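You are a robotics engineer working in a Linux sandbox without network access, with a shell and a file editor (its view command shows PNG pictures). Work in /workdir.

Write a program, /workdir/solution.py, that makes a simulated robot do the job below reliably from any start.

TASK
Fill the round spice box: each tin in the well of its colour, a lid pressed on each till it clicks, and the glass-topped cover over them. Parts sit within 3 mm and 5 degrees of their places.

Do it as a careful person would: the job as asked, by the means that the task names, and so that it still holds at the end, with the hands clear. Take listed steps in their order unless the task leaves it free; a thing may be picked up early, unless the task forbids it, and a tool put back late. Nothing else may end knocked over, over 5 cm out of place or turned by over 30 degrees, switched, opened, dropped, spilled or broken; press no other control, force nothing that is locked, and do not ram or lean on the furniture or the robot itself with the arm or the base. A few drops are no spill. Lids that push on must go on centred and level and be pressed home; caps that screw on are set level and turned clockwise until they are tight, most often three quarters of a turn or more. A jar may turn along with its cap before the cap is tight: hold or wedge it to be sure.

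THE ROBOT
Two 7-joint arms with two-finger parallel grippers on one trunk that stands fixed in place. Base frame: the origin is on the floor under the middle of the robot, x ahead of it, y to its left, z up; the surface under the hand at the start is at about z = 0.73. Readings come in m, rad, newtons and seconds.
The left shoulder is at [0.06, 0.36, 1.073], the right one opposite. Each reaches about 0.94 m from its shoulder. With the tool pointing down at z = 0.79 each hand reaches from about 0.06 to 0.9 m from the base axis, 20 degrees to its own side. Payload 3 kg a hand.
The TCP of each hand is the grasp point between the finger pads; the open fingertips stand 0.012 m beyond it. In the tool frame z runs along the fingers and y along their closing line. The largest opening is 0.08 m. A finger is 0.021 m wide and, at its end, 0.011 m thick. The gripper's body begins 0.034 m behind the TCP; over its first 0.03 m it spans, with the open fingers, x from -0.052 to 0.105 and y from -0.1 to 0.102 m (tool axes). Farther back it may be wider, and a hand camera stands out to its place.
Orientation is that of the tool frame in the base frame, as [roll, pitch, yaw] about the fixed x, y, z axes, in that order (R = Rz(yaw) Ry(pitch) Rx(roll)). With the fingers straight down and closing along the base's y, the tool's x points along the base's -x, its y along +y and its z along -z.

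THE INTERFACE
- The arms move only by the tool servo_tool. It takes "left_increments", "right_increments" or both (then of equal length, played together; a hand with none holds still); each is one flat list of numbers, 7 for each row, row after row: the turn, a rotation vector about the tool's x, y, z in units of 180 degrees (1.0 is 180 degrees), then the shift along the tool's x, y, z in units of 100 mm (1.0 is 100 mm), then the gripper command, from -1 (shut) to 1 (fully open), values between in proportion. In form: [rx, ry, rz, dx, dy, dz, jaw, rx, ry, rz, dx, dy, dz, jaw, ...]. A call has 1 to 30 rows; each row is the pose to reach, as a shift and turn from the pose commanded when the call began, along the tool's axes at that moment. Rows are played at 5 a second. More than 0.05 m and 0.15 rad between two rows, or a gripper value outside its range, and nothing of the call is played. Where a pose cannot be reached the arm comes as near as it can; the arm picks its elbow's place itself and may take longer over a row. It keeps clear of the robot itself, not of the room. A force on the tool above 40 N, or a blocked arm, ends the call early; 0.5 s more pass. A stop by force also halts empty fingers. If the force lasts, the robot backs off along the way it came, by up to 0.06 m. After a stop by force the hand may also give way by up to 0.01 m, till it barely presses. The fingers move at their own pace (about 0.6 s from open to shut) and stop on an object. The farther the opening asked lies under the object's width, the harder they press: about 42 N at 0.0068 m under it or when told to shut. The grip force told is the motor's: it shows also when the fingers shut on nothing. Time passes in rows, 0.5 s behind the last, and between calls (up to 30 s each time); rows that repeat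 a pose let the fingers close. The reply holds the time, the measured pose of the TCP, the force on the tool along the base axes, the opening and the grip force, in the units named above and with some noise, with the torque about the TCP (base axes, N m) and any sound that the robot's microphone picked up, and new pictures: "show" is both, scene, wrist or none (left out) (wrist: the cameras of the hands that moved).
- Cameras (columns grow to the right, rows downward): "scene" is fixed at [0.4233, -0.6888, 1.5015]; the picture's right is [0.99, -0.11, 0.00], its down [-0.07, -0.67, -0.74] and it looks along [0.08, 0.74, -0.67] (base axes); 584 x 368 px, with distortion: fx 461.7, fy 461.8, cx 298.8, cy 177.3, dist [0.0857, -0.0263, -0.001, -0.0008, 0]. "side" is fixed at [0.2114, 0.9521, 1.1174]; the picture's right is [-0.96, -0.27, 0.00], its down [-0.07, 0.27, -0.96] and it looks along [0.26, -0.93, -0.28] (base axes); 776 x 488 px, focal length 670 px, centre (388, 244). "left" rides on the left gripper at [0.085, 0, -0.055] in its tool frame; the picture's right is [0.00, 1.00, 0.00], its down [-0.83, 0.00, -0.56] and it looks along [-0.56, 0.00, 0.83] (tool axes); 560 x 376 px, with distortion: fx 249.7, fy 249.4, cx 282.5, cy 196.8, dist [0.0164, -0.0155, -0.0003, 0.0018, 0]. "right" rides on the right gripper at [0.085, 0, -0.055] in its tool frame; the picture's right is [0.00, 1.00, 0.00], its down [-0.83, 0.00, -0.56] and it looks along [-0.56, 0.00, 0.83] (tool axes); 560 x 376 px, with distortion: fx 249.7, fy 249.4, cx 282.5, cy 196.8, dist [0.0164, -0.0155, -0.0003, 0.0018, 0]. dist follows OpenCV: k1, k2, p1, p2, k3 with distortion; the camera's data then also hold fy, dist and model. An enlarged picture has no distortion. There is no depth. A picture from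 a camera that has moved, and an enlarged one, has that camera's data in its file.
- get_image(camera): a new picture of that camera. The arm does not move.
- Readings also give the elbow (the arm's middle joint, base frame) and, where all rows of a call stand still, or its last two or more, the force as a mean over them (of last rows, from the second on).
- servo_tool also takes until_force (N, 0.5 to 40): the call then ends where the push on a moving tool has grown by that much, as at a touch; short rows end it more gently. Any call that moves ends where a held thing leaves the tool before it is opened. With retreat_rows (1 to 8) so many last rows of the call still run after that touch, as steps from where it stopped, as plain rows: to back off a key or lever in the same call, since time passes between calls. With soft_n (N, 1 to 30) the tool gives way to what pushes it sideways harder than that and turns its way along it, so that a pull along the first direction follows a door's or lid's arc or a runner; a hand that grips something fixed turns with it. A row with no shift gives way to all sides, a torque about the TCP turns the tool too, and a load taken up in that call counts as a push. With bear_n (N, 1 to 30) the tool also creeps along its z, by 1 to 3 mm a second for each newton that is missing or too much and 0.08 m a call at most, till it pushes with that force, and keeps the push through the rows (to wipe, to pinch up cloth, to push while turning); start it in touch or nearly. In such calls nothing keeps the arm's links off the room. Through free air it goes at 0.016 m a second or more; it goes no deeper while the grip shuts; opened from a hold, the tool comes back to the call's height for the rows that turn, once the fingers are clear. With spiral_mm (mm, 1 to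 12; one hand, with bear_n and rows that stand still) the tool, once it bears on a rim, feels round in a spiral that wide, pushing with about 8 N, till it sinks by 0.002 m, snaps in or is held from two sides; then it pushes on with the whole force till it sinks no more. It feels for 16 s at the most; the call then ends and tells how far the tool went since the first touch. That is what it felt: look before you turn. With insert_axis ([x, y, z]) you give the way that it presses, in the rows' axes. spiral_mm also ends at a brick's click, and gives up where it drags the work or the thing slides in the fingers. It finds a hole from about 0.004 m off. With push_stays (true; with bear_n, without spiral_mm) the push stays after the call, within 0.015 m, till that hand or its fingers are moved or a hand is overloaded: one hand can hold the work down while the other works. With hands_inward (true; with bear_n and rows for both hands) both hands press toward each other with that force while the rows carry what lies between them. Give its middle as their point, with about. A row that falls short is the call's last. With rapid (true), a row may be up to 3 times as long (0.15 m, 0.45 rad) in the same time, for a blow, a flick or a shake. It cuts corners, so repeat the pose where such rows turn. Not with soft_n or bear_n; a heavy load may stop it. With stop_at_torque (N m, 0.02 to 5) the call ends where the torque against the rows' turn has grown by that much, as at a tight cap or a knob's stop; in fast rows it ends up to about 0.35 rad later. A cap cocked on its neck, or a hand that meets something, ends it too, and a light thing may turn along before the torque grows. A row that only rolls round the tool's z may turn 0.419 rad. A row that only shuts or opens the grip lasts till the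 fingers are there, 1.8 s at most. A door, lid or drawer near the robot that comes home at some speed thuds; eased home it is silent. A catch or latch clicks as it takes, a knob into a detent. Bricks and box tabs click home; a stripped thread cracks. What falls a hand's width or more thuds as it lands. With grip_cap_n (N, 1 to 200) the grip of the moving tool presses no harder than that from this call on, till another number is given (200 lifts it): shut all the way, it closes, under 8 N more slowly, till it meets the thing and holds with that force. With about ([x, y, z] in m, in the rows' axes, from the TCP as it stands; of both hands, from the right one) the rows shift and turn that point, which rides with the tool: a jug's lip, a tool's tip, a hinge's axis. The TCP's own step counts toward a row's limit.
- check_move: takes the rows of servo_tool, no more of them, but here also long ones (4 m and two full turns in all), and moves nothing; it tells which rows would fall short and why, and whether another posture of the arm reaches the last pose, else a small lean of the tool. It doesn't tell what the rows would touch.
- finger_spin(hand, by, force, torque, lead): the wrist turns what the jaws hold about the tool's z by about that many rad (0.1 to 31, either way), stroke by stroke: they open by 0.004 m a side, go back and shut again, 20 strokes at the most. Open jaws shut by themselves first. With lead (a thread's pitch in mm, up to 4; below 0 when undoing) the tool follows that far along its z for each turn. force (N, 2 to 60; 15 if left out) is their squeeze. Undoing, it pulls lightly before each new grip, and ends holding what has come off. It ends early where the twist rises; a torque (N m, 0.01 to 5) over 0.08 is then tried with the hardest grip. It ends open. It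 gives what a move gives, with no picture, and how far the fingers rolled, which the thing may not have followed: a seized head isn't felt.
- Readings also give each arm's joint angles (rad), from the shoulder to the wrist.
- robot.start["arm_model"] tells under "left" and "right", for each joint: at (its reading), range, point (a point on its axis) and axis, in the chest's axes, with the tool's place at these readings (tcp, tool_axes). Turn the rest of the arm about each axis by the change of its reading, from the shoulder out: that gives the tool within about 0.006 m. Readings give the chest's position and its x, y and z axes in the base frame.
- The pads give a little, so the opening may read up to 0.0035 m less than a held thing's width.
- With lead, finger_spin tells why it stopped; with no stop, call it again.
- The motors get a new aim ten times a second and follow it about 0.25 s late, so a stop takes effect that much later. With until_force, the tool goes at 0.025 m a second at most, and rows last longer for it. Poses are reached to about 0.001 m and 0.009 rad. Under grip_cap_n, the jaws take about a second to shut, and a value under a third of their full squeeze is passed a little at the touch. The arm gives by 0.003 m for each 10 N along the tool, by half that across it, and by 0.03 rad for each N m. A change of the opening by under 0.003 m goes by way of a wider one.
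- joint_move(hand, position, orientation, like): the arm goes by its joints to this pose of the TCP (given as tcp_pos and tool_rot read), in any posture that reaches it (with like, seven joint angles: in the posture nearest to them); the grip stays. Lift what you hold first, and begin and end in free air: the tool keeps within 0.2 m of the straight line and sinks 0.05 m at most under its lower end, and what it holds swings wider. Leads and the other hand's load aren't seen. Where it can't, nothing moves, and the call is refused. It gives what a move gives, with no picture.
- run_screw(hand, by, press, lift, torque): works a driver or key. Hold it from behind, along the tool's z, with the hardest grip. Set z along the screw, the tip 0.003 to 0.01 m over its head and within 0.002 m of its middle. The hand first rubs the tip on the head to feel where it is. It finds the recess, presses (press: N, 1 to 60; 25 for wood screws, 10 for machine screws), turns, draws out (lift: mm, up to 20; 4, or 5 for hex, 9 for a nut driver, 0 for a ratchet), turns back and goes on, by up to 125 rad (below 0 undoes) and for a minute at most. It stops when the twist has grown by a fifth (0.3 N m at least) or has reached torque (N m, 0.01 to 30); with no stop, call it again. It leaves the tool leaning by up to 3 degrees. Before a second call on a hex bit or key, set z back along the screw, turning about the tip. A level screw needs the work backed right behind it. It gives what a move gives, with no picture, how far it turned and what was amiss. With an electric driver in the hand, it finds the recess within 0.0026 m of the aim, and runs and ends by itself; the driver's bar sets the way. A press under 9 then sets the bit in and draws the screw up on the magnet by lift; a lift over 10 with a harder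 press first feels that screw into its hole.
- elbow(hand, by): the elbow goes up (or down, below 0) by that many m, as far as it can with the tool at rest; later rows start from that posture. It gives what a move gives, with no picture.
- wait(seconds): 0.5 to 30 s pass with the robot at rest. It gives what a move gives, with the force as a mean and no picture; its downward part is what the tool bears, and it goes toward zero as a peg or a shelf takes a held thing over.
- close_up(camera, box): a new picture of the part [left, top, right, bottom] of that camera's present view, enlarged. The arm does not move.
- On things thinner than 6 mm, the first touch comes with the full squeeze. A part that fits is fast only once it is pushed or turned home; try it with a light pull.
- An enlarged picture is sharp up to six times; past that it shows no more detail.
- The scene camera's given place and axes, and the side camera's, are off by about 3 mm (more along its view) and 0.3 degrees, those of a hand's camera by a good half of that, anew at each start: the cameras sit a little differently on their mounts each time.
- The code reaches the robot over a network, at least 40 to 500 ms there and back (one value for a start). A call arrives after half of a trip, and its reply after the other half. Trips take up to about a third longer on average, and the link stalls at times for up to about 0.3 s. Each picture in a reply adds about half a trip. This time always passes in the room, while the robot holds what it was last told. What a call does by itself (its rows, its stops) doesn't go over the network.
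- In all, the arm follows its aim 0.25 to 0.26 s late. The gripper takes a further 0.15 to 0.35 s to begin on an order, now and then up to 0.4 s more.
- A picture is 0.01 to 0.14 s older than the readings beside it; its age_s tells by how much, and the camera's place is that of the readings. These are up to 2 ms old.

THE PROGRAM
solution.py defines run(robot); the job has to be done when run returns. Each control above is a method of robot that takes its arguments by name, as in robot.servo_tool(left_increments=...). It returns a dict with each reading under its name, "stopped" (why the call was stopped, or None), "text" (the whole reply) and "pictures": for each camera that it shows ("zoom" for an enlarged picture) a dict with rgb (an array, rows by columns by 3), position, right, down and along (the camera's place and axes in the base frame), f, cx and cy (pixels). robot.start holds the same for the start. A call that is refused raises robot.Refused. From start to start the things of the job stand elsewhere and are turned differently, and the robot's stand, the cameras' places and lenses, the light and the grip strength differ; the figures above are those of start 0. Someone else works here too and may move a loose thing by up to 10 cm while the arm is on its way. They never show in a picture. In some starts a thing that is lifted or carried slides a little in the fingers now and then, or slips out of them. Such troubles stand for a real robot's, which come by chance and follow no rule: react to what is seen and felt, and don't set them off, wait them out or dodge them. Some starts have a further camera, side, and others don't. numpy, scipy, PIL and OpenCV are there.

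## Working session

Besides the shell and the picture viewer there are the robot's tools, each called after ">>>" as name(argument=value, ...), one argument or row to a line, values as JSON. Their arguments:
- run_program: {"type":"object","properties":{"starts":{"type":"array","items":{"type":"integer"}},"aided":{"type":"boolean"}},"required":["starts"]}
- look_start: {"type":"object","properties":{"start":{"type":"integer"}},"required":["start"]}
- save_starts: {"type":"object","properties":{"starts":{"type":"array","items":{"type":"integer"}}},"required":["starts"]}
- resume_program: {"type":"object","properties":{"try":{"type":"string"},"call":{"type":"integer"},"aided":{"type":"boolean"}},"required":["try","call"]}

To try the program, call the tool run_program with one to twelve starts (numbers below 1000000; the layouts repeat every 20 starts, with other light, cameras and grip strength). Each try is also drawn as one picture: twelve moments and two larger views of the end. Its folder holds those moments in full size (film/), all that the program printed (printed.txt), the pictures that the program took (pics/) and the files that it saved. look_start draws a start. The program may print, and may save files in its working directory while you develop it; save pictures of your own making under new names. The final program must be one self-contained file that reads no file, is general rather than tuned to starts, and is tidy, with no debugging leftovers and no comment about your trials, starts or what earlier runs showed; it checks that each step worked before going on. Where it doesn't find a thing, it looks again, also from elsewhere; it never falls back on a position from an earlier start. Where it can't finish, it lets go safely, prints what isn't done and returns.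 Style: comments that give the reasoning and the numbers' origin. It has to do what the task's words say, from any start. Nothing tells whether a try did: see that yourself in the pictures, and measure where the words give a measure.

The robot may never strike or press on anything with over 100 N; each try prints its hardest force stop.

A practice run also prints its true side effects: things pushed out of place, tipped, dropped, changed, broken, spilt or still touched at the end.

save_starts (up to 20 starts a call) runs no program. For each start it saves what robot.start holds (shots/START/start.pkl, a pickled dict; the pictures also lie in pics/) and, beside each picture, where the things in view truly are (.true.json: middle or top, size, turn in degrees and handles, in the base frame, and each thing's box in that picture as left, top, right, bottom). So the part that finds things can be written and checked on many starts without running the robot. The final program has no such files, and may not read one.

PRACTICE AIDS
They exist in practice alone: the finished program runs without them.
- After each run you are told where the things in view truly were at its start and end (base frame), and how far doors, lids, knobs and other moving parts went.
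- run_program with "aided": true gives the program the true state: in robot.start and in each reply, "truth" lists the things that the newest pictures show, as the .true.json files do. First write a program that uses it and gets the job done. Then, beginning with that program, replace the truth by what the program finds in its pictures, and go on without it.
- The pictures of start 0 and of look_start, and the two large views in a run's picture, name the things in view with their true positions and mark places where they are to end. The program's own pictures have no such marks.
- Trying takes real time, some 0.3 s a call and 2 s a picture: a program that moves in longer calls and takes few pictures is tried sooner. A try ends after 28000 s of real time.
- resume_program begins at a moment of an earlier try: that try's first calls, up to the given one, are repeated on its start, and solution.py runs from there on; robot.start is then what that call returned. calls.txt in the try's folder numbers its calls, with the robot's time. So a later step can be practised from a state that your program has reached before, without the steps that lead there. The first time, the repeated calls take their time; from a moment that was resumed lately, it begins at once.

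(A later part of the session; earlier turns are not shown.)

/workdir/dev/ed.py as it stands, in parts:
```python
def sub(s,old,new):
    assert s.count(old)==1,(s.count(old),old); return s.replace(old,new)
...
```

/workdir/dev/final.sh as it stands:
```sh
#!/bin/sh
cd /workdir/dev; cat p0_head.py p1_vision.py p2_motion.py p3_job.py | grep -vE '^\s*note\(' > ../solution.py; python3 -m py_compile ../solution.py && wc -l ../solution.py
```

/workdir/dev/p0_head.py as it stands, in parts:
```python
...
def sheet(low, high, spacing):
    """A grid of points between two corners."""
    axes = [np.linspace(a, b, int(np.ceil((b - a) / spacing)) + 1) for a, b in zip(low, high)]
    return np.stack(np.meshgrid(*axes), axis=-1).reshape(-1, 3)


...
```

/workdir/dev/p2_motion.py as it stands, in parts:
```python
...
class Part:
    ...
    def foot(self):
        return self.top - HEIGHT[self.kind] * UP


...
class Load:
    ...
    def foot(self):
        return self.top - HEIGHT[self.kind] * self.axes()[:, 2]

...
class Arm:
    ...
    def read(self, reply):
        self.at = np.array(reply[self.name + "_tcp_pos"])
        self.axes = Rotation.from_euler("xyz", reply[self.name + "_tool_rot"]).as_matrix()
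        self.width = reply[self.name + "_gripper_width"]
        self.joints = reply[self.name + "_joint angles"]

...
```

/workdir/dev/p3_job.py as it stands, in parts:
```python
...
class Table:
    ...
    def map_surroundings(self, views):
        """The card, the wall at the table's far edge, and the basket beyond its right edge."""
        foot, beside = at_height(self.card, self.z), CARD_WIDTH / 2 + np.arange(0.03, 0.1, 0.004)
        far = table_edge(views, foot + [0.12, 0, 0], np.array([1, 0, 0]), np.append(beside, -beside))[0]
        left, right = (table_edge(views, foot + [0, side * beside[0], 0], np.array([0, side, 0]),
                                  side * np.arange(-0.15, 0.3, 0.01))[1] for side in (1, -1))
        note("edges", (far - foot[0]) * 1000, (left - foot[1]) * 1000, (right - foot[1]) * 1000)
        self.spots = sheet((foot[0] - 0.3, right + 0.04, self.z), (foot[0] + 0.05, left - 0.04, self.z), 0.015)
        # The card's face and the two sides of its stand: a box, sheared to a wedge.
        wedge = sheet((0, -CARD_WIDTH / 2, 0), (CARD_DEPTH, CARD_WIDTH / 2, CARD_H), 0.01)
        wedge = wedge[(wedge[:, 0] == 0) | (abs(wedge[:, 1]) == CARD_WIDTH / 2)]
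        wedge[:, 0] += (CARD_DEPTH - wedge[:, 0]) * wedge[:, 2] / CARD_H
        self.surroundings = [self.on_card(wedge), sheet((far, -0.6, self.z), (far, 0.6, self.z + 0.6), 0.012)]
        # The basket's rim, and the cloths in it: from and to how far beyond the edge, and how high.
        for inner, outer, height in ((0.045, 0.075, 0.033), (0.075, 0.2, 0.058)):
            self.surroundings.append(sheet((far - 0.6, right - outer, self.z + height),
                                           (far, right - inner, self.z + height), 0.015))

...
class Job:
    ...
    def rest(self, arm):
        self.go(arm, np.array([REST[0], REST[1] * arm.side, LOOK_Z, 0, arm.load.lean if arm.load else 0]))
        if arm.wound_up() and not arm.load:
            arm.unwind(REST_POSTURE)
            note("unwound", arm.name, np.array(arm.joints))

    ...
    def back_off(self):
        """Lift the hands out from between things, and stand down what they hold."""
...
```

```bash
cd /workdir && sed -n 900,1364p solution.py
```

```text
        misfits = [shade_costs(outer[k:] + outer[:k], names, 0).trace() for k in range(6)]
        self.block[2] += np.argmin(misfits) * np.pi / 3
        tins, lids = (plan.value(score, well_places(self.block)) for score in scores[1:])
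        # The record is only overruled where hardly anything of the rim shows.
        for well, tin, lid in zip(self.wells, tins, lids):
            well.lid = well.lid and lid > 0.5
            well.tin = well.tin and (well.lid or tin > 0.3)
        glass = plan.joint_score(views, self.z + STEP_H + COVER_H, RIMS["cover"])
        self.covered = plan.value(glass, self.block[None])[0] > 0.55
        return True

    def map_parts(self, plan, views, held):
        """Find the parts that are neither home nor held. Returns the kinds that are missing."""
        due = {"cover": not self.covered, "tin": sum(not well.tin for well in self.wells),
               "lid": sum(not well.lid for well in self.wells)}
        self.parts, missing = [], []
        for kind, rims, least in (("cover", "cover", 0.55), ("lid", "lid", 0.6), ("tin", "far tin", 0.38)):
            count, z = due[kind] - sum(part.kind == kind for part in held), self.z + HEIGHT[kind]
            peaks = plan.peaks(plan.joint_score(views, z, RIMS[rims]), least) if count else []
            for _, xy in peaks:
                free = all(apart(xy, foot) > radius + RADIUS[kind] - 0.006
                           for foot, radius, _ in self.cylinders())
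                if count and free:
                    self.parts.append(Part(kind, at_height(xy, z)))
                    count -= 1
            missing += [kind] * count
        tins = [part for part in self.parts if part.kind == "tin"]
        for tin in tins:
            tin.shade = self.read_shade(tin, views)
        self.name_tins([part.colour for part in held])
        return missing + ["tin's colour"] * (sum(tin.shade is None for tin in tins) > 1)

    def name_tins(self, held):
        """Each loose tin gets one of the colours that are neither home nor in a hand."""
        tins = [part for part in self.parts if part.kind == "tin"]
        names = [well.colour for well in self.wells if not well.tin and well.colour not in held]
        for tin, name in zip(tins, name_colours([tin.shade for tin in tins], names, 1)):
            tin.colour = name

    def read_shade(self, tin, views):
        foot = tin.foot()
        nearer = [[cylinder(f, r + 0.002, h + 0.001) for f, r, h in self.cylinders(tin)
                   if apart(f, view.at) - r < apart(foot, view.at)] for view in views]
        return wall_shade([view.without(b) for view, b in zip(views, nearer)], foot)

    def still_to_do(self):
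        return ([f"the {well.colour} tin" for well in self.wells if not well.tin]
                + [f"the lid of the {well.colour} tin" for well in self.wells if not well.lid]
                + ["the tins and their lids"] * (not self.wells) + ["the cover"] * (not self.covered))


# ------------------------------------------------------------------- the job

LOOK_Z = 1.03           # survey height of the TCP: 3 cm above the card's top
# Places to survey from, from the middle of the card's foot to either side. Two of them
# look into the pocket between the card's side and the wall.
LOOKOUTS = ((-0.02, 0.27), (-0.07, 0.35), (-0.12, 0.07), (-0.30, 0.0), (-0.28, 0.27))
# Where a hand waits, and the arm's joint angles there with the elbow straight above.
REST = (0.36, 0.52)
REST_POSTURE = [-0.49, -0.6, 0.0, 2.75, 0.0, 1.0, -0.49]
YAWS = np.radians(np.arange(-90, 91, 5))
# Leaning more than UPRIGHT, the camera sees a held part's rim nearly edge on. Leaning
# more than STEEPEST, it would come within 1 cm of the table.
LEANS = (-0.4, -0.3, -0.2, -0.15, -0.1, -0.05, 0.0, 0.05, 0.1, 0.25, 0.35, 0.45, 0.55, 0.65)
UPRIGHT = 0.12
STEEPEST = {"tin": 0.65, "lid": 0.45, "cover": UPRIGHT}
PLAY = 0.012            # the jaws open this much wider than a part to go round it
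RELEASE = 0.007         # and this much to let go of it between its neighbours
GRIP = {"tin": 0.039, "lid": 0.015, "cover": 0.070}     # the TCP above a part's foot
# From this height of the TCP the camera has the whole part in view, and the
# fingertips pass over all that stands on the table.
HOVER = {"tin": 0.095, "lid": 0.095, "cover": 0.16}
CARRY = {"tin": 0.070, "lid": 0.094, "cover": 0.072}    # a part's foot over its place
# A chamfer leads a part in from 2 mm off. If it stays caught, these offsets are tried,
# first along the camera's line of sight, where the measures are weakest.
NUDGES = 0.0016 * np.array([(0, 0, 0), (0, 0, 0), (-1, 0, 0), (1, 0, 0), (0, 1, 0), (0, -1, 0)])


class Job:
    def __init__(self, robot):
        self.robot = robot
        self.arms = [Arm(robot, "left"), Arm(robot, "right")]
        self.table = Table()
        self.surveys = 0

    # .............................................................. travelling

    def route(self, arm, goal):
        """Stops that lead the hand to the goal clear of everything.

        The straight way is tried first, then ways that go higher or back from the card.
        """
        points, start, opening = self.table.obstacles(), arm.aim, max(arm.jaw, arm.width)
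        # The way needn't be wider than its ends, but the goal may not lie inside anything.
        at_start, at_goal = (clearance(points, p, opening, arm.load) for p in (start, goal))
        enough = min(0.01, at_start, max(at_goal, -0.002)) - 0.002
        detours = sorted(itertools.product((0, 0.06, 0.12, 0.2), (0, 0.03, 0.07, 0.15, 0.25)), key=sum)
        for back, up in detours:
            stops = [goal]
            if back or up:
                x, z = max(start[0], goal[0]) - back, min(start[2], goal[2]) + up
                bends = [np.array([min(p[0], x), p[1], max(p[2], z), *p[3:]]) for p in (start, goal)]
                stops = [p for p in bends if (p != start).any() and (p != goal).any()] + stops
            poses = (p for a, b in zip([start] + stops, stops) for p in between(a, b, 0.012, 0.12))
            if all(clearance(points, p, opening, arm.load) >= enough for p in poses):
                return stops
        raise Trouble(f"the {arm.name} hand has no clear way")

    def go(self, arm, goal):
        # Till the surroundings are mapped, all moves stay high up or near the block.
        arm.move(*(self.route(arm, goal) if self.table.surroundings else [goal]))

    def rest(self, arm):
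        self.go(arm, np.array([REST[0], REST[1] * arm.side, LOOK_Z, 0, arm.load.lean if arm.load else 0]))
        if arm.wound_up() and not arm.load:
            arm.unwind(REST_POSTURE)

    def make_way(self, arm, goal):
        """Send the other hand to its rest if it is near this hand's goal."""
        other = self.arms[arm is self.arms[0]]
        if other.side * other.aim[1] < 0.5 and other.side * (other.aim[1] - goal[1]) < 0.45:
            self.rest(other)

    def travel(self, arm, goal):
        if arm.wound_up() and not arm.load:
            self.rest(arm)
        self.make_way(arm, goal)
        self.go(arm, goal)

    def look_from(self, arm, pose, points=None):
        # A view from as near as the arm gets will do.
        with contextlib.suppress(OutOfReach):
            self.travel(arm, pose)
        return arm.look(points).without(arm.load_bodies())

    # ............................................................... surveying

    def look_down(self, arm, x, y, yaw=0.0):
        # Leaning 0.3 rad back, the camera looks nearly straight down.
        pose = np.array([x, y, LOOK_Z, yaw, -0.3])
        while arm.strain(pose) > 0.5 and pose[0] > 0.45:
            pose[0] -= 0.02
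        return self.look_from(arm, pose)

    def prepare(self):
        """Find the block and the card, calibrate the cameras, and read the wells' colours."""
        table, views = self.table, []
        for arm in self.arms:
            arm.move(raised(arm.aim, max(0, LOOK_Z - arm.aim[2])))
        plan = Plan((0.15, -0.55), (1.0, 0.55), 0.0015)
        for places in (((0.42, 0.25), (0.52, 0.1)), ((0.56, 0.3), (0.34, 0.32))):
            views += [self.look_down(arm, x, y * arm.side) for arm in self.arms for x, y in places]
            rings = plan.joint_score(views, table.z + BLOCK_H, RIMS["well"])
            score, table.block = best_pattern(plan, rings, np.radians(np.arange(0, 60, 2)))
            table.map_card(plan, views)
            if score > 0.5 and table.card is not None:
                break
        else:
            raise Trouble("the block or the card wasn't found")
        rings = [view for arm in self.arms[::-1] for view in self.calibrate(arm)]
        table.wells = [Well(name) for name in name_colours(table.ring_shades(rings), list(COLOURS), 0)]

    def calibrate(self, arm):
        """Find how the camera sits on the hand, from three different views of the rings."""
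        table, views, sightings = self.table, [], []
        middle = at_height(table.block, table.z + BLOCK_H)
        for yaw, lean, height in ((0, -0.45, 0.22), (-1.2, -0.1, 0.16), (1.2, -0.1, 0.16)):
            axes = attitude(yaw, lean)
            along = axes @ CAMERA_AXES[:, 2]
            camera = middle + along * height / along[2]
            pose = np.array([*(camera - axes @ CAMERA_AT), yaw, lean])
            views.append(self.look_from(arm, pose, middle + BLOCK_R * unit_circle(24)))
            sightings += ring_sightings(views[-1], table.block, middle[2])
        if len(sightings) < 12 or len({id(view) for view, _, _ in sightings}) < 3:
            raise Trouble("too few rings were seen to calibrate a camera")
        mount, z, block, miss = solve_mount(sightings, table.block, TABLE_Z)
        if miss > 0.0002:
            raise Trouble("the views of the rings don't agree")
        arm.mount, arm.table_z, table.z, table.block = mount, z, z, block
        return views

    def survey(self):
        """Map the table; look again, from a little elsewhere, as long as something is missing."""
        table = self.table
        plan = Plan(table.card[:2] - (0.55, 0.48), table.card[:2] + (0.2, 0.48), 0.0015)
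        for _ in range(3):
            x, y, yaw = (0.025, 0.03, 0.35) * np.sin(self.surveys * np.array([2.0, 1.1, 1.6]))
            self.surveys += 1
            views = [self.look_down(arm, table.card[0] + dx + x, table.card[1] + dy * arm.side + y, yaw)
                     for arm in self.arms for dx, dy in LOOKOUTS]
            table.map_card(plan, views)
            views = [view.without([table.card_body()]) for view in views]
            table.map_surroundings(views)
            held = [arm.load.part for arm in self.arms if arm.load]
            missing = table.map_parts(plan, views, held) if table.map_block(plan, views) else ["block"]
            if not missing:
                return
            print("Not seen:", ", ".join(missing))
        if "block" in missing:
            raise Trouble("the block wasn't found")

    # ................................................................. picking

    def seat(self, kind, well):
        """Where the foot of a part of this kind is to end."""
        table = self.table
        return table.place(well, HOME[kind]) if well else at_height(table.block, table.z + HOME[kind])

    def well_for(self, part):
        """A tin's own well; for a lid the middle one first, then from left to right."""
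        table = self.table
        if part.kind == "tin":
            return next(well for well in table.wells if well.colour == part.colour)
        if part.kind == "lid":
            return min((well for well in table.wells if well.tin and not well.lid),
                       key=lambda well: (well is not table.wells[0], -table.place(well, 0)[1]))
        return None

    @staticmethod
    def grip_pose(part, yaw, lean):
        # A leaning fingertip reaches down with its corner, 0.0105 from its middle.
        rise = 0.0105 * abs(np.sin(lean)) - 0.012 * (1 - np.cos(lean))
        return np.array([*(part.foot() + (GRIP[part.kind] + rise) * UP), yaw, lean])

    def choose_grip(self, part, steepest):
        """The hand and pose with which to take the part: clear of things, then plain and near."""
        kind, points = part.kind, self.table.obstacles(but=part)
        points = points[np.linalg.norm(points - part.top, axis=1) < 0.45]
        seat, options = self.seat(kind, self.well_for(part)), []
        for yaw, lean in itertools.product(YAWS, [lean for lean in LEANS if lean <= steepest]):
            pose = self.grip_pose(part, yaw, lean)
            lifted = raised(pose, CARRY[kind])
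            over_seat = np.array([*seat[:2], lifted[2], 0, min(lean, UPRIGHT)])
            gap = min(clearance(points, p, WIDTH[kind] + PLAY) for p in (pose, lifted))
            # A millimetre under 8 of gap costs as much as 0.1 rad of lean or 1 rad of yaw.
            cost = 150 * max(0, 0.008 - gap) + 0.15 * abs(yaw) + 1.5 * abs(lean)
            for arm in self.arms:
                strain = max(arm.strain(p) for p in (pose, lifted, over_seat))
                offside = max(0, (self.table.block[1] - part.top[1]) * arm.side)
                if strain < 1 and gap > -0.002:
                    options.append((cost + 3 * offside + 0.3 * strain, arm, pose))
        for _, arm, pose in sorted(options, key=lambda option: option[0])[:40]:
            self.make_way(arm, pose)
            if arm.can_reach([raised(pose, CARRY[kind]), pose]):
                return arm, pose
        raise Trouble(f"no grip on a {kind} is clear and in reach")

    def pick(self, part, steepest):
        """Take the part and lift it. Returns the arm that holds it."""
        table, kind = self.table, part.kind
        arm, pose = self.choose_grip(part, steepest)
        table.z = arm.table_z
        part.top[2] = table.z + HEIGHT[kind]
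        arm.jaw = WIDTH[kind] + PLAY
        # Leaning toward the camera lowers it by about 0.1 m a radian.
        self.travel(arm, np.array([*pose[:2], table.z + HOVER[kind] + 0.1 * max(0, pose[4]), *pose[3:]]))
        view = arm.look(cylinder(part.foot(), RADIUS[kind] + 0.012, HEIGHT[kind]))
        top = measure(view.without(table.bodies(part.top[2], but=part)), kind, part.top, 0.01)
        if top is None:
            raise Trouble(f"a {kind} is no longer where it was seen")
        shift, part.top = (top - part.top)[:2], top
        if kind == "tin":
            seen = table.read_shade(part, [view])
            part.shade = part.shade if seen is None else seen
            table.name_tins([])
        pose = self.grip_pose(part, *pose[3:])
        if arm.lower(pose[2] + 0.03, 4, shift) or arm.lower(pose[2], 4, 0.5 * (top - arm.at)[:2]):
            raise Trouble(f"the hand touched something beside a {kind}")
        offset = (part.top - arm.at) @ arm.axes
        arm.set_jaws(0)
        # The pads give by about 1.5 mm.
        if abs(arm.width - WIDTH[kind] + 0.0015) > 0.003:
            raise Trouble(f"the fingers didn't close on a {kind}")
        # Closing, the fingers have centred the part between them.
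        arm.load = Load(part, offset * [1, 0, 1], -np.arcsin(arm.axes[2, 0]), pose)
        table.parts.remove(part)
        arm.move(raised(arm.aim, CARRY[kind]))
        return arm

    def fetch(self, part):
        """Pick the part; one that only a steep grip gets out of its corner is taken a second time."""
        arm = self.pick(part, STEEPEST[part.kind])
        if arm.load.origin[4] > UPRIGHT:
            self.stand_down(arm)
            arm = self.pick(part, UPRIGHT)
        return arm

    # ................................................................. placing

    def setting_yaw(self, arm, well):
        """The yaw near the present one with which the open fingers fit best round the seat."""
        load, options = arm.load, []
        points, seat = self.table.obstacles(but=well), self.seat(load.kind, well)
        points = points[np.linalg.norm(points - seat, axis=1) < 0.45]
        for yaw in YAWS:
            pose = load.pose_over(seat, yaw)
            if arm.strain(pose) < 1:
                gap = clearance(points, pose, WIDTH[load.kind] + RELEASE)
                options.append((200 * max(0, 0.006 - gap) + 0.1 * abs(yaw - arm.aim[3]) + 0.05 * abs(yaw), yaw))
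        if not options:
            raise Trouble(f"the {arm.name} hand can't reach the block")
        return min(options)[1]

    def measure_seat(self, arm, view, well):
        """Measure where the load's foot is to end: on the tin for a lid, else by the wells."""
        table, kind = self.table, arm.load.kind
        view = view.without(arm.load_bodies())
        if kind == "lid":
            rim = table.place(well, TIN_SEATED_H)
            seen = measure(view.without(table.bodies(rim[2], but=well)), "tin", rim, 0.008)
            if seen is None:
                raise Trouble(f"the {well.colour} tin is no longer where it was")
            return at_height(seen, table.z + HOME[kind])
        by, z = ("well", table.z + BLOCK_H) if kind == "tin" else ("lid", table.z + LID_SEATED_H)
        pose = measure_block(view.without(table.bodies(z)), by, table.block, z)
        # Beyond the survey's error the block has been moved, perhaps by more than a whole well.
        if pose is None or apart(pose, table.block) > 0.006:
            raise Trouble("the block is no longer where it was")
        table.block = pose
        return self.seat(kind, well)

    def put(self, arm):
        """Set the load into its place, press it home and let go."""
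        table, load, kind = self.table, arm.load, arm.load.kind
        table.z, well = arm.table_z, self.well_for(load.part)
        yaw, seat = self.setting_yaw(arm, well), self.seat(kind, well)
        around_seat = (cylinder(table.place(well, MOUTH[kind]), 0.036, 0) if kind == "lid" else
                       cylinder(at_height(table.block, table.z + BLOCK_H), BLOCK_R, 0))
        for nudge in NUDGES:
            self.travel(arm, load.pose_over(at_height(seat, table.z + CARRY[kind]), yaw))
            view = arm.look_at_load(around_seat)
            # A part that has tipped is better stood down and taken afresh than forced in.
            if abs(load.lean - load.origin[4]) > 0.06:
                raise Trouble(f"a {kind} has tipped in the fingers")
            seat = self.measure_seat(arm, view, well)
            if self.press_home(arm, seat + about_z(yaw) @ nudge, yaw):
                break
            arm.move(raised(arm.aim, table.z + CARRY[kind] - arm.load_foot()[2]))
        else:
            raise Trouble(f"a {kind} doesn't go home")
        arm.load = None
        arm.set_jaws(WIDTH[kind] + RELEASE)
        if well:
            setattr(well, kind, True)
        arm.move(raised(arm.aim, 0.05))
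        top = seat + HEIGHT[kind] * UP
        seen = measure(arm.look(cylinder(top, RADIUS[kind] + 0.008, 0)), kind, top, 0.004)
        if seen is None:
            raise Trouble(f"a {kind} that was let go isn't seen in its place")
        table.covered = kind == "cover"

    def press_home(self, arm, seat, yaw):
        """Lower the load onto its seat. True if it went all the way, and a lid clicked."""
        load, kind = arm.load, arm.load.kind

        def over_seat(z):
            return load.pose_over(at_height(seat, z), yaw)

        arm.move(over_seat(arm.load_foot()[2]))
        # Friction keeps the arm a little off its aim, by the same amount as long as it goes
        # on downward. So the aim is corrected on the way, by the miss of the stage before.
        arm.clicked, miss = False, np.zeros(2)
        for z in (arm.load_foot()[2] - 0.012, self.table.z + MOUTH[kind] + 0.005):
            touched = arm.lower(over_seat(z)[2], 5, 0.7 * miss)
            miss = (seat - arm.load_foot())[:2] * (not touched)
            if touched:
                break
        # A lid clicks at about 3 N. Much more than 10 N would turn a caught part in the pads.
        for aside in (0.6 * miss, (0, 0)):
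            stopped = arm.press(over_seat(seat[2] - 0.007)[2], 10, aside)
            if abs(arm.load_foot()[2] - seat[2]) > 0.0015:
                arm.look_at_load()
            if stopped and abs(arm.load_foot()[2] - seat[2]) < 0.0015 and (arm.clicked or kind != "lid"):
                return True
        return False

    def free_spot(self, arm):
        """The spot and yaw nearest to where the load was taken at which it can be stood down.

        There must also be room to take it again with an upright hand.
        """
        load, points = arm.load, self.table.obstacles()
        spots = sorted(self.table.spots, key=lambda spot: apart(spot, load.origin))
        for spot, yaw in itertools.product(spots, (load.origin[3], 0.0)):
            poses = load.pose_over(spot, yaw), np.array([*(spot + GRIP[load.kind] * UP), yaw, 0])
            if all(arm.strain(pose) < 0.8 and clearance(points, pose, WIDTH[load.kind] + PLAY, held) > 0.012
                   for pose, held in zip(poses, (load, None))):
                return at_height(spot, arm.table_z), yaw
        raise Trouble(f"there is no room to stand a {load.kind} down")

    def stand_down(self, arm):
        """Stand the load on the table, to take it afresh or to have the hand free to look round."""
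        load, kind = arm.load, arm.load.kind
        foot, yaw = self.free_spot(arm)
        standing = load.pose_over(foot, yaw)
        self.travel(arm, raised(standing, CARRY[kind]))
        touched = arm.lower(standing[2] + 0.015, 4) or arm.press(standing[2] - 0.01, 4)
        # Any higher, it would be standing on some other part.
        if touched and arm.load_foot()[2] < foot[2] + 0.008:
            load.part.top = at_height(arm.load_foot(), foot[2] + HEIGHT[kind])
            self.table.parts.append(load.part)
            arm.load = None
            arm.set_jaws(WIDTH[kind] + PLAY)
        arm.move(raised(arm.aim, CARRY[kind]))
        if arm.load:
            raise Trouble(f"a {kind} couldn't be stood down")

    # ................................................................ the order

    def next_part(self):
        """Tins in the card's order, then lids from left to right, then the cover."""
        table = self.table
        kind = ("tin" if not all(well.tin for well in table.wells) else
                "lid" if not all(well.lid for well in table.wells) else "cover")
        parts = [part for part in table.parts if part.kind == kind]
        if not parts:
            raise Trouble(f"no {kind} is in sight")
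        return min(parts, key=lambda p: list(COLOURS).index(p.colour) if kind == "tin" else -p.top[1])

    def back_off(self):
        """Lift the hands out from between things, and stand down what they hold."""
        for arm in self.arms:
            if not arm.load and arm.jaw == 0:
                arm.set_jaws(min(0.08, arm.width + RELEASE))
            with contextlib.suppress(OutOfReach):
                if arm.aim[2] < self.table.z + 0.12:
                    arm.move(raised(arm.aim, self.table.z + 0.12 - arm.aim[2]))
            if arm.load:
                # If the map is too stale for that, the hand keeps its load till after the survey.
                with contextlib.suppress(Trouble):
                    self.stand_down(arm)
            if not arm.load:
                arm.jaw = 0.08

    def fill(self):
        """Map the table and do what is still to be done."""
        self.back_off()
        if not self.table.wells:
            self.prepare()
        self.survey()
        for arm in self.arms:
            if arm.load:
                self.stand_down(arm)
        while not self.table.covered:
            self.put(self.fetch(self.next_part()))

    def work(self):
        """Go on after each trouble, till five in a row have brought the job no further."""
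        setbacks, least_left = 0, np.inf
        while not self.table.covered and setbacks < 5:
            try:
                self.fill()
            except (Trouble, self.robot.Refused) as trouble:
                print("Looking again:", trouble)
                left = len(self.table.still_to_do()) if self.table.wells else np.inf
                setbacks, least_left = 1 if left < least_left else setbacks + 1, min(left, least_left)
        for step in (self.back_off, *(lambda arm=arm: self.rest(arm) for arm in self.arms)):
            with contextlib.suppress(Trouble, self.robot.Refused):
                step()
        if not self.table.covered:
            print("Not done:", ", ".join(self.table.still_to_do()))


def run(robot):
    Job(robot).work()
```

```bash
cd /workdir/dev && cat ed.py && grep -n "note(" p3_job.py | head -40
```

```text
def sub(s,old,new):
    assert s.count(old)==1,(s.count(old),old); return s.replace(old,new)
def span(s,a,b,new):
    i=s.index(a); j=s.index(b,i); return s[:i]+new+s[j:]
38:        note("card", score, card * 1000)
48:        note("edges", (far - foot[0]) * 1000, (left - foot[1]) * 1000, (right - foot[1]) * 1000)
109:        note("block", best, self.block * 1000, "turn", np.array(misfits), "tins", tins, "lids", lids)
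126:            note(kind, count, [round(float(v), 2) for v, _ in peaks[:count + 2]])
224:            note("unwound", arm.name, np.array(arm.joints))
285:        note("mount", arm.name, mount[:3] * 1000, z * 1000, miss * 1000)
354:                note("grip", kind, part.colour, part.top[:2], arm.name, np.degrees(pose[3:]), clearance(points, pose, WIDTH[kind] + PLAY) * 1000, arm.strain(pose))
371:        note("seen", (top - part.top)[:2] * 1000)
377:            note("shade", part.colour, part.shade - shade(COLOURS[part.colour][1]))
383:        note("gripped", offset * 1000, arm.width * 1000)
426:            note("tin at", (seen - rim)[:2] * 1000)
433:        note("block", (pose - table.block) * 1000)
463:        note("left at", None if seen is None else (seen - top)[:2] * 1000)
482:            note("  miss", miss * 1000, touched or "")
488:            note("  press", stopped, arm.clicked, (arm.load_foot() - seat) * 1000)
513:        note("stand down", foot[:2] * 1000, np.degrees(yaw))
517:        note("  stood", touched, (arm.load_foot() - foot) * 1000)
574:                note("TROUBLE", trouble)
```

```bash
cd /workdir/dev && mkdir -p old4 && cp p0_head.py p1_vision.py p2_motion.py p3_job.py old4/ && python3 - <<'EOF'
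from ed import *
s=open('p3_job.py').read()
s=sub(s,"""        self.spots = sheet((foot[0] - 0.3, right + 0.04, self.z), (foot[0] + 0.05, left - 0.04, self.z), 0.015)
""","""        self.spots = sheet((foot[0] - 0.3, right + 0.04, self.z),
                           (foot[0] + 0.05, left - 0.04, self.z), 0.015)
""")
s=sub(s,"""                options.append((200 * max(0, 0.006 - gap) + 0.1 * abs(yaw - arm.aim[3]) + 0.05 * abs(yaw), yaw))
""","""                # A millimetre under 6 of gap costs as much as turning by 2 rad.
                cost = 200 * max(0, 0.006 - gap) + 0.1 * abs(yaw - arm.aim[3]) + 0.05 * abs(yaw)
                options.append((cost, yaw))
""")
s=sub(s,"""        for step in (self.back_off, *(lambda arm=arm: self.rest(arm) for arm in self.arms)):
            with contextlib.suppress(Trouble, self.robot.Refused):
                step()
""","""        with contextlib.suppress(Trouble, self.robot.Refused):
            self.back_off()
        for arm in self.arms:
            with contextlib.suppress(Trouble, self.robot.Refused):
                self.rest(arm)
""")
s=sub(s,"""        for places in (((0.42, 0.25), (0.52, 0.1)), ((0.56, 0.3), (0.34, 0.32))):
""","""        # Two views a hand cover the middle of what it reaches; two more go farther out.
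        for places in (((0.42, 0.25), (0.52, 0.1)), ((0.56, 0.3), (0.34, 0.32))):
""")
s=sub(s,"""        for yaw, lean, height in ((0, -0.45, 0.22), (-1.2, -0.1, 0.16), (1.2, -0.1, 0.16)):
""","""        # Turning the hand tells the camera's error from the block's place, and the second
        # height tells it from the table's level.
        for yaw, lean, height in ((0, -0.45, 0.22), (-1.2, -0.1, 0.16), (1.2, -0.1, 0.16)):
""")
s=sub(s,"""        if miss > 0.0002:
""","""        # A ring is placed to a tenth of a millimetre, unless the block moved between the views.
        if miss > 0.0002:
""")
s=sub(s,"""        There must also be room to take it again with an upright hand.
""","""        There must also be room to take it again with an upright hand, by twice the map's error.
""")
open('p3_job.py','w').write(s)
EOF
sh final.sh && cd .. && awk 'length>110 {print FILENAME": "FNR": "length}' solution.py; python3 -m pyflakes solution.py 2>&1 | head; grep -n "note\|pickle\|open(" solution.py; grep -n -i "trial\|start [0-9]\|earlier\|debug" solution.py; cp solution.py dev/final_v1.py; md5sum solution.py
```

```text
1373 ../solution.py
python3.13: No module named pyflakes
dab58125ff41933c9181ad016f095594  solution.py
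```

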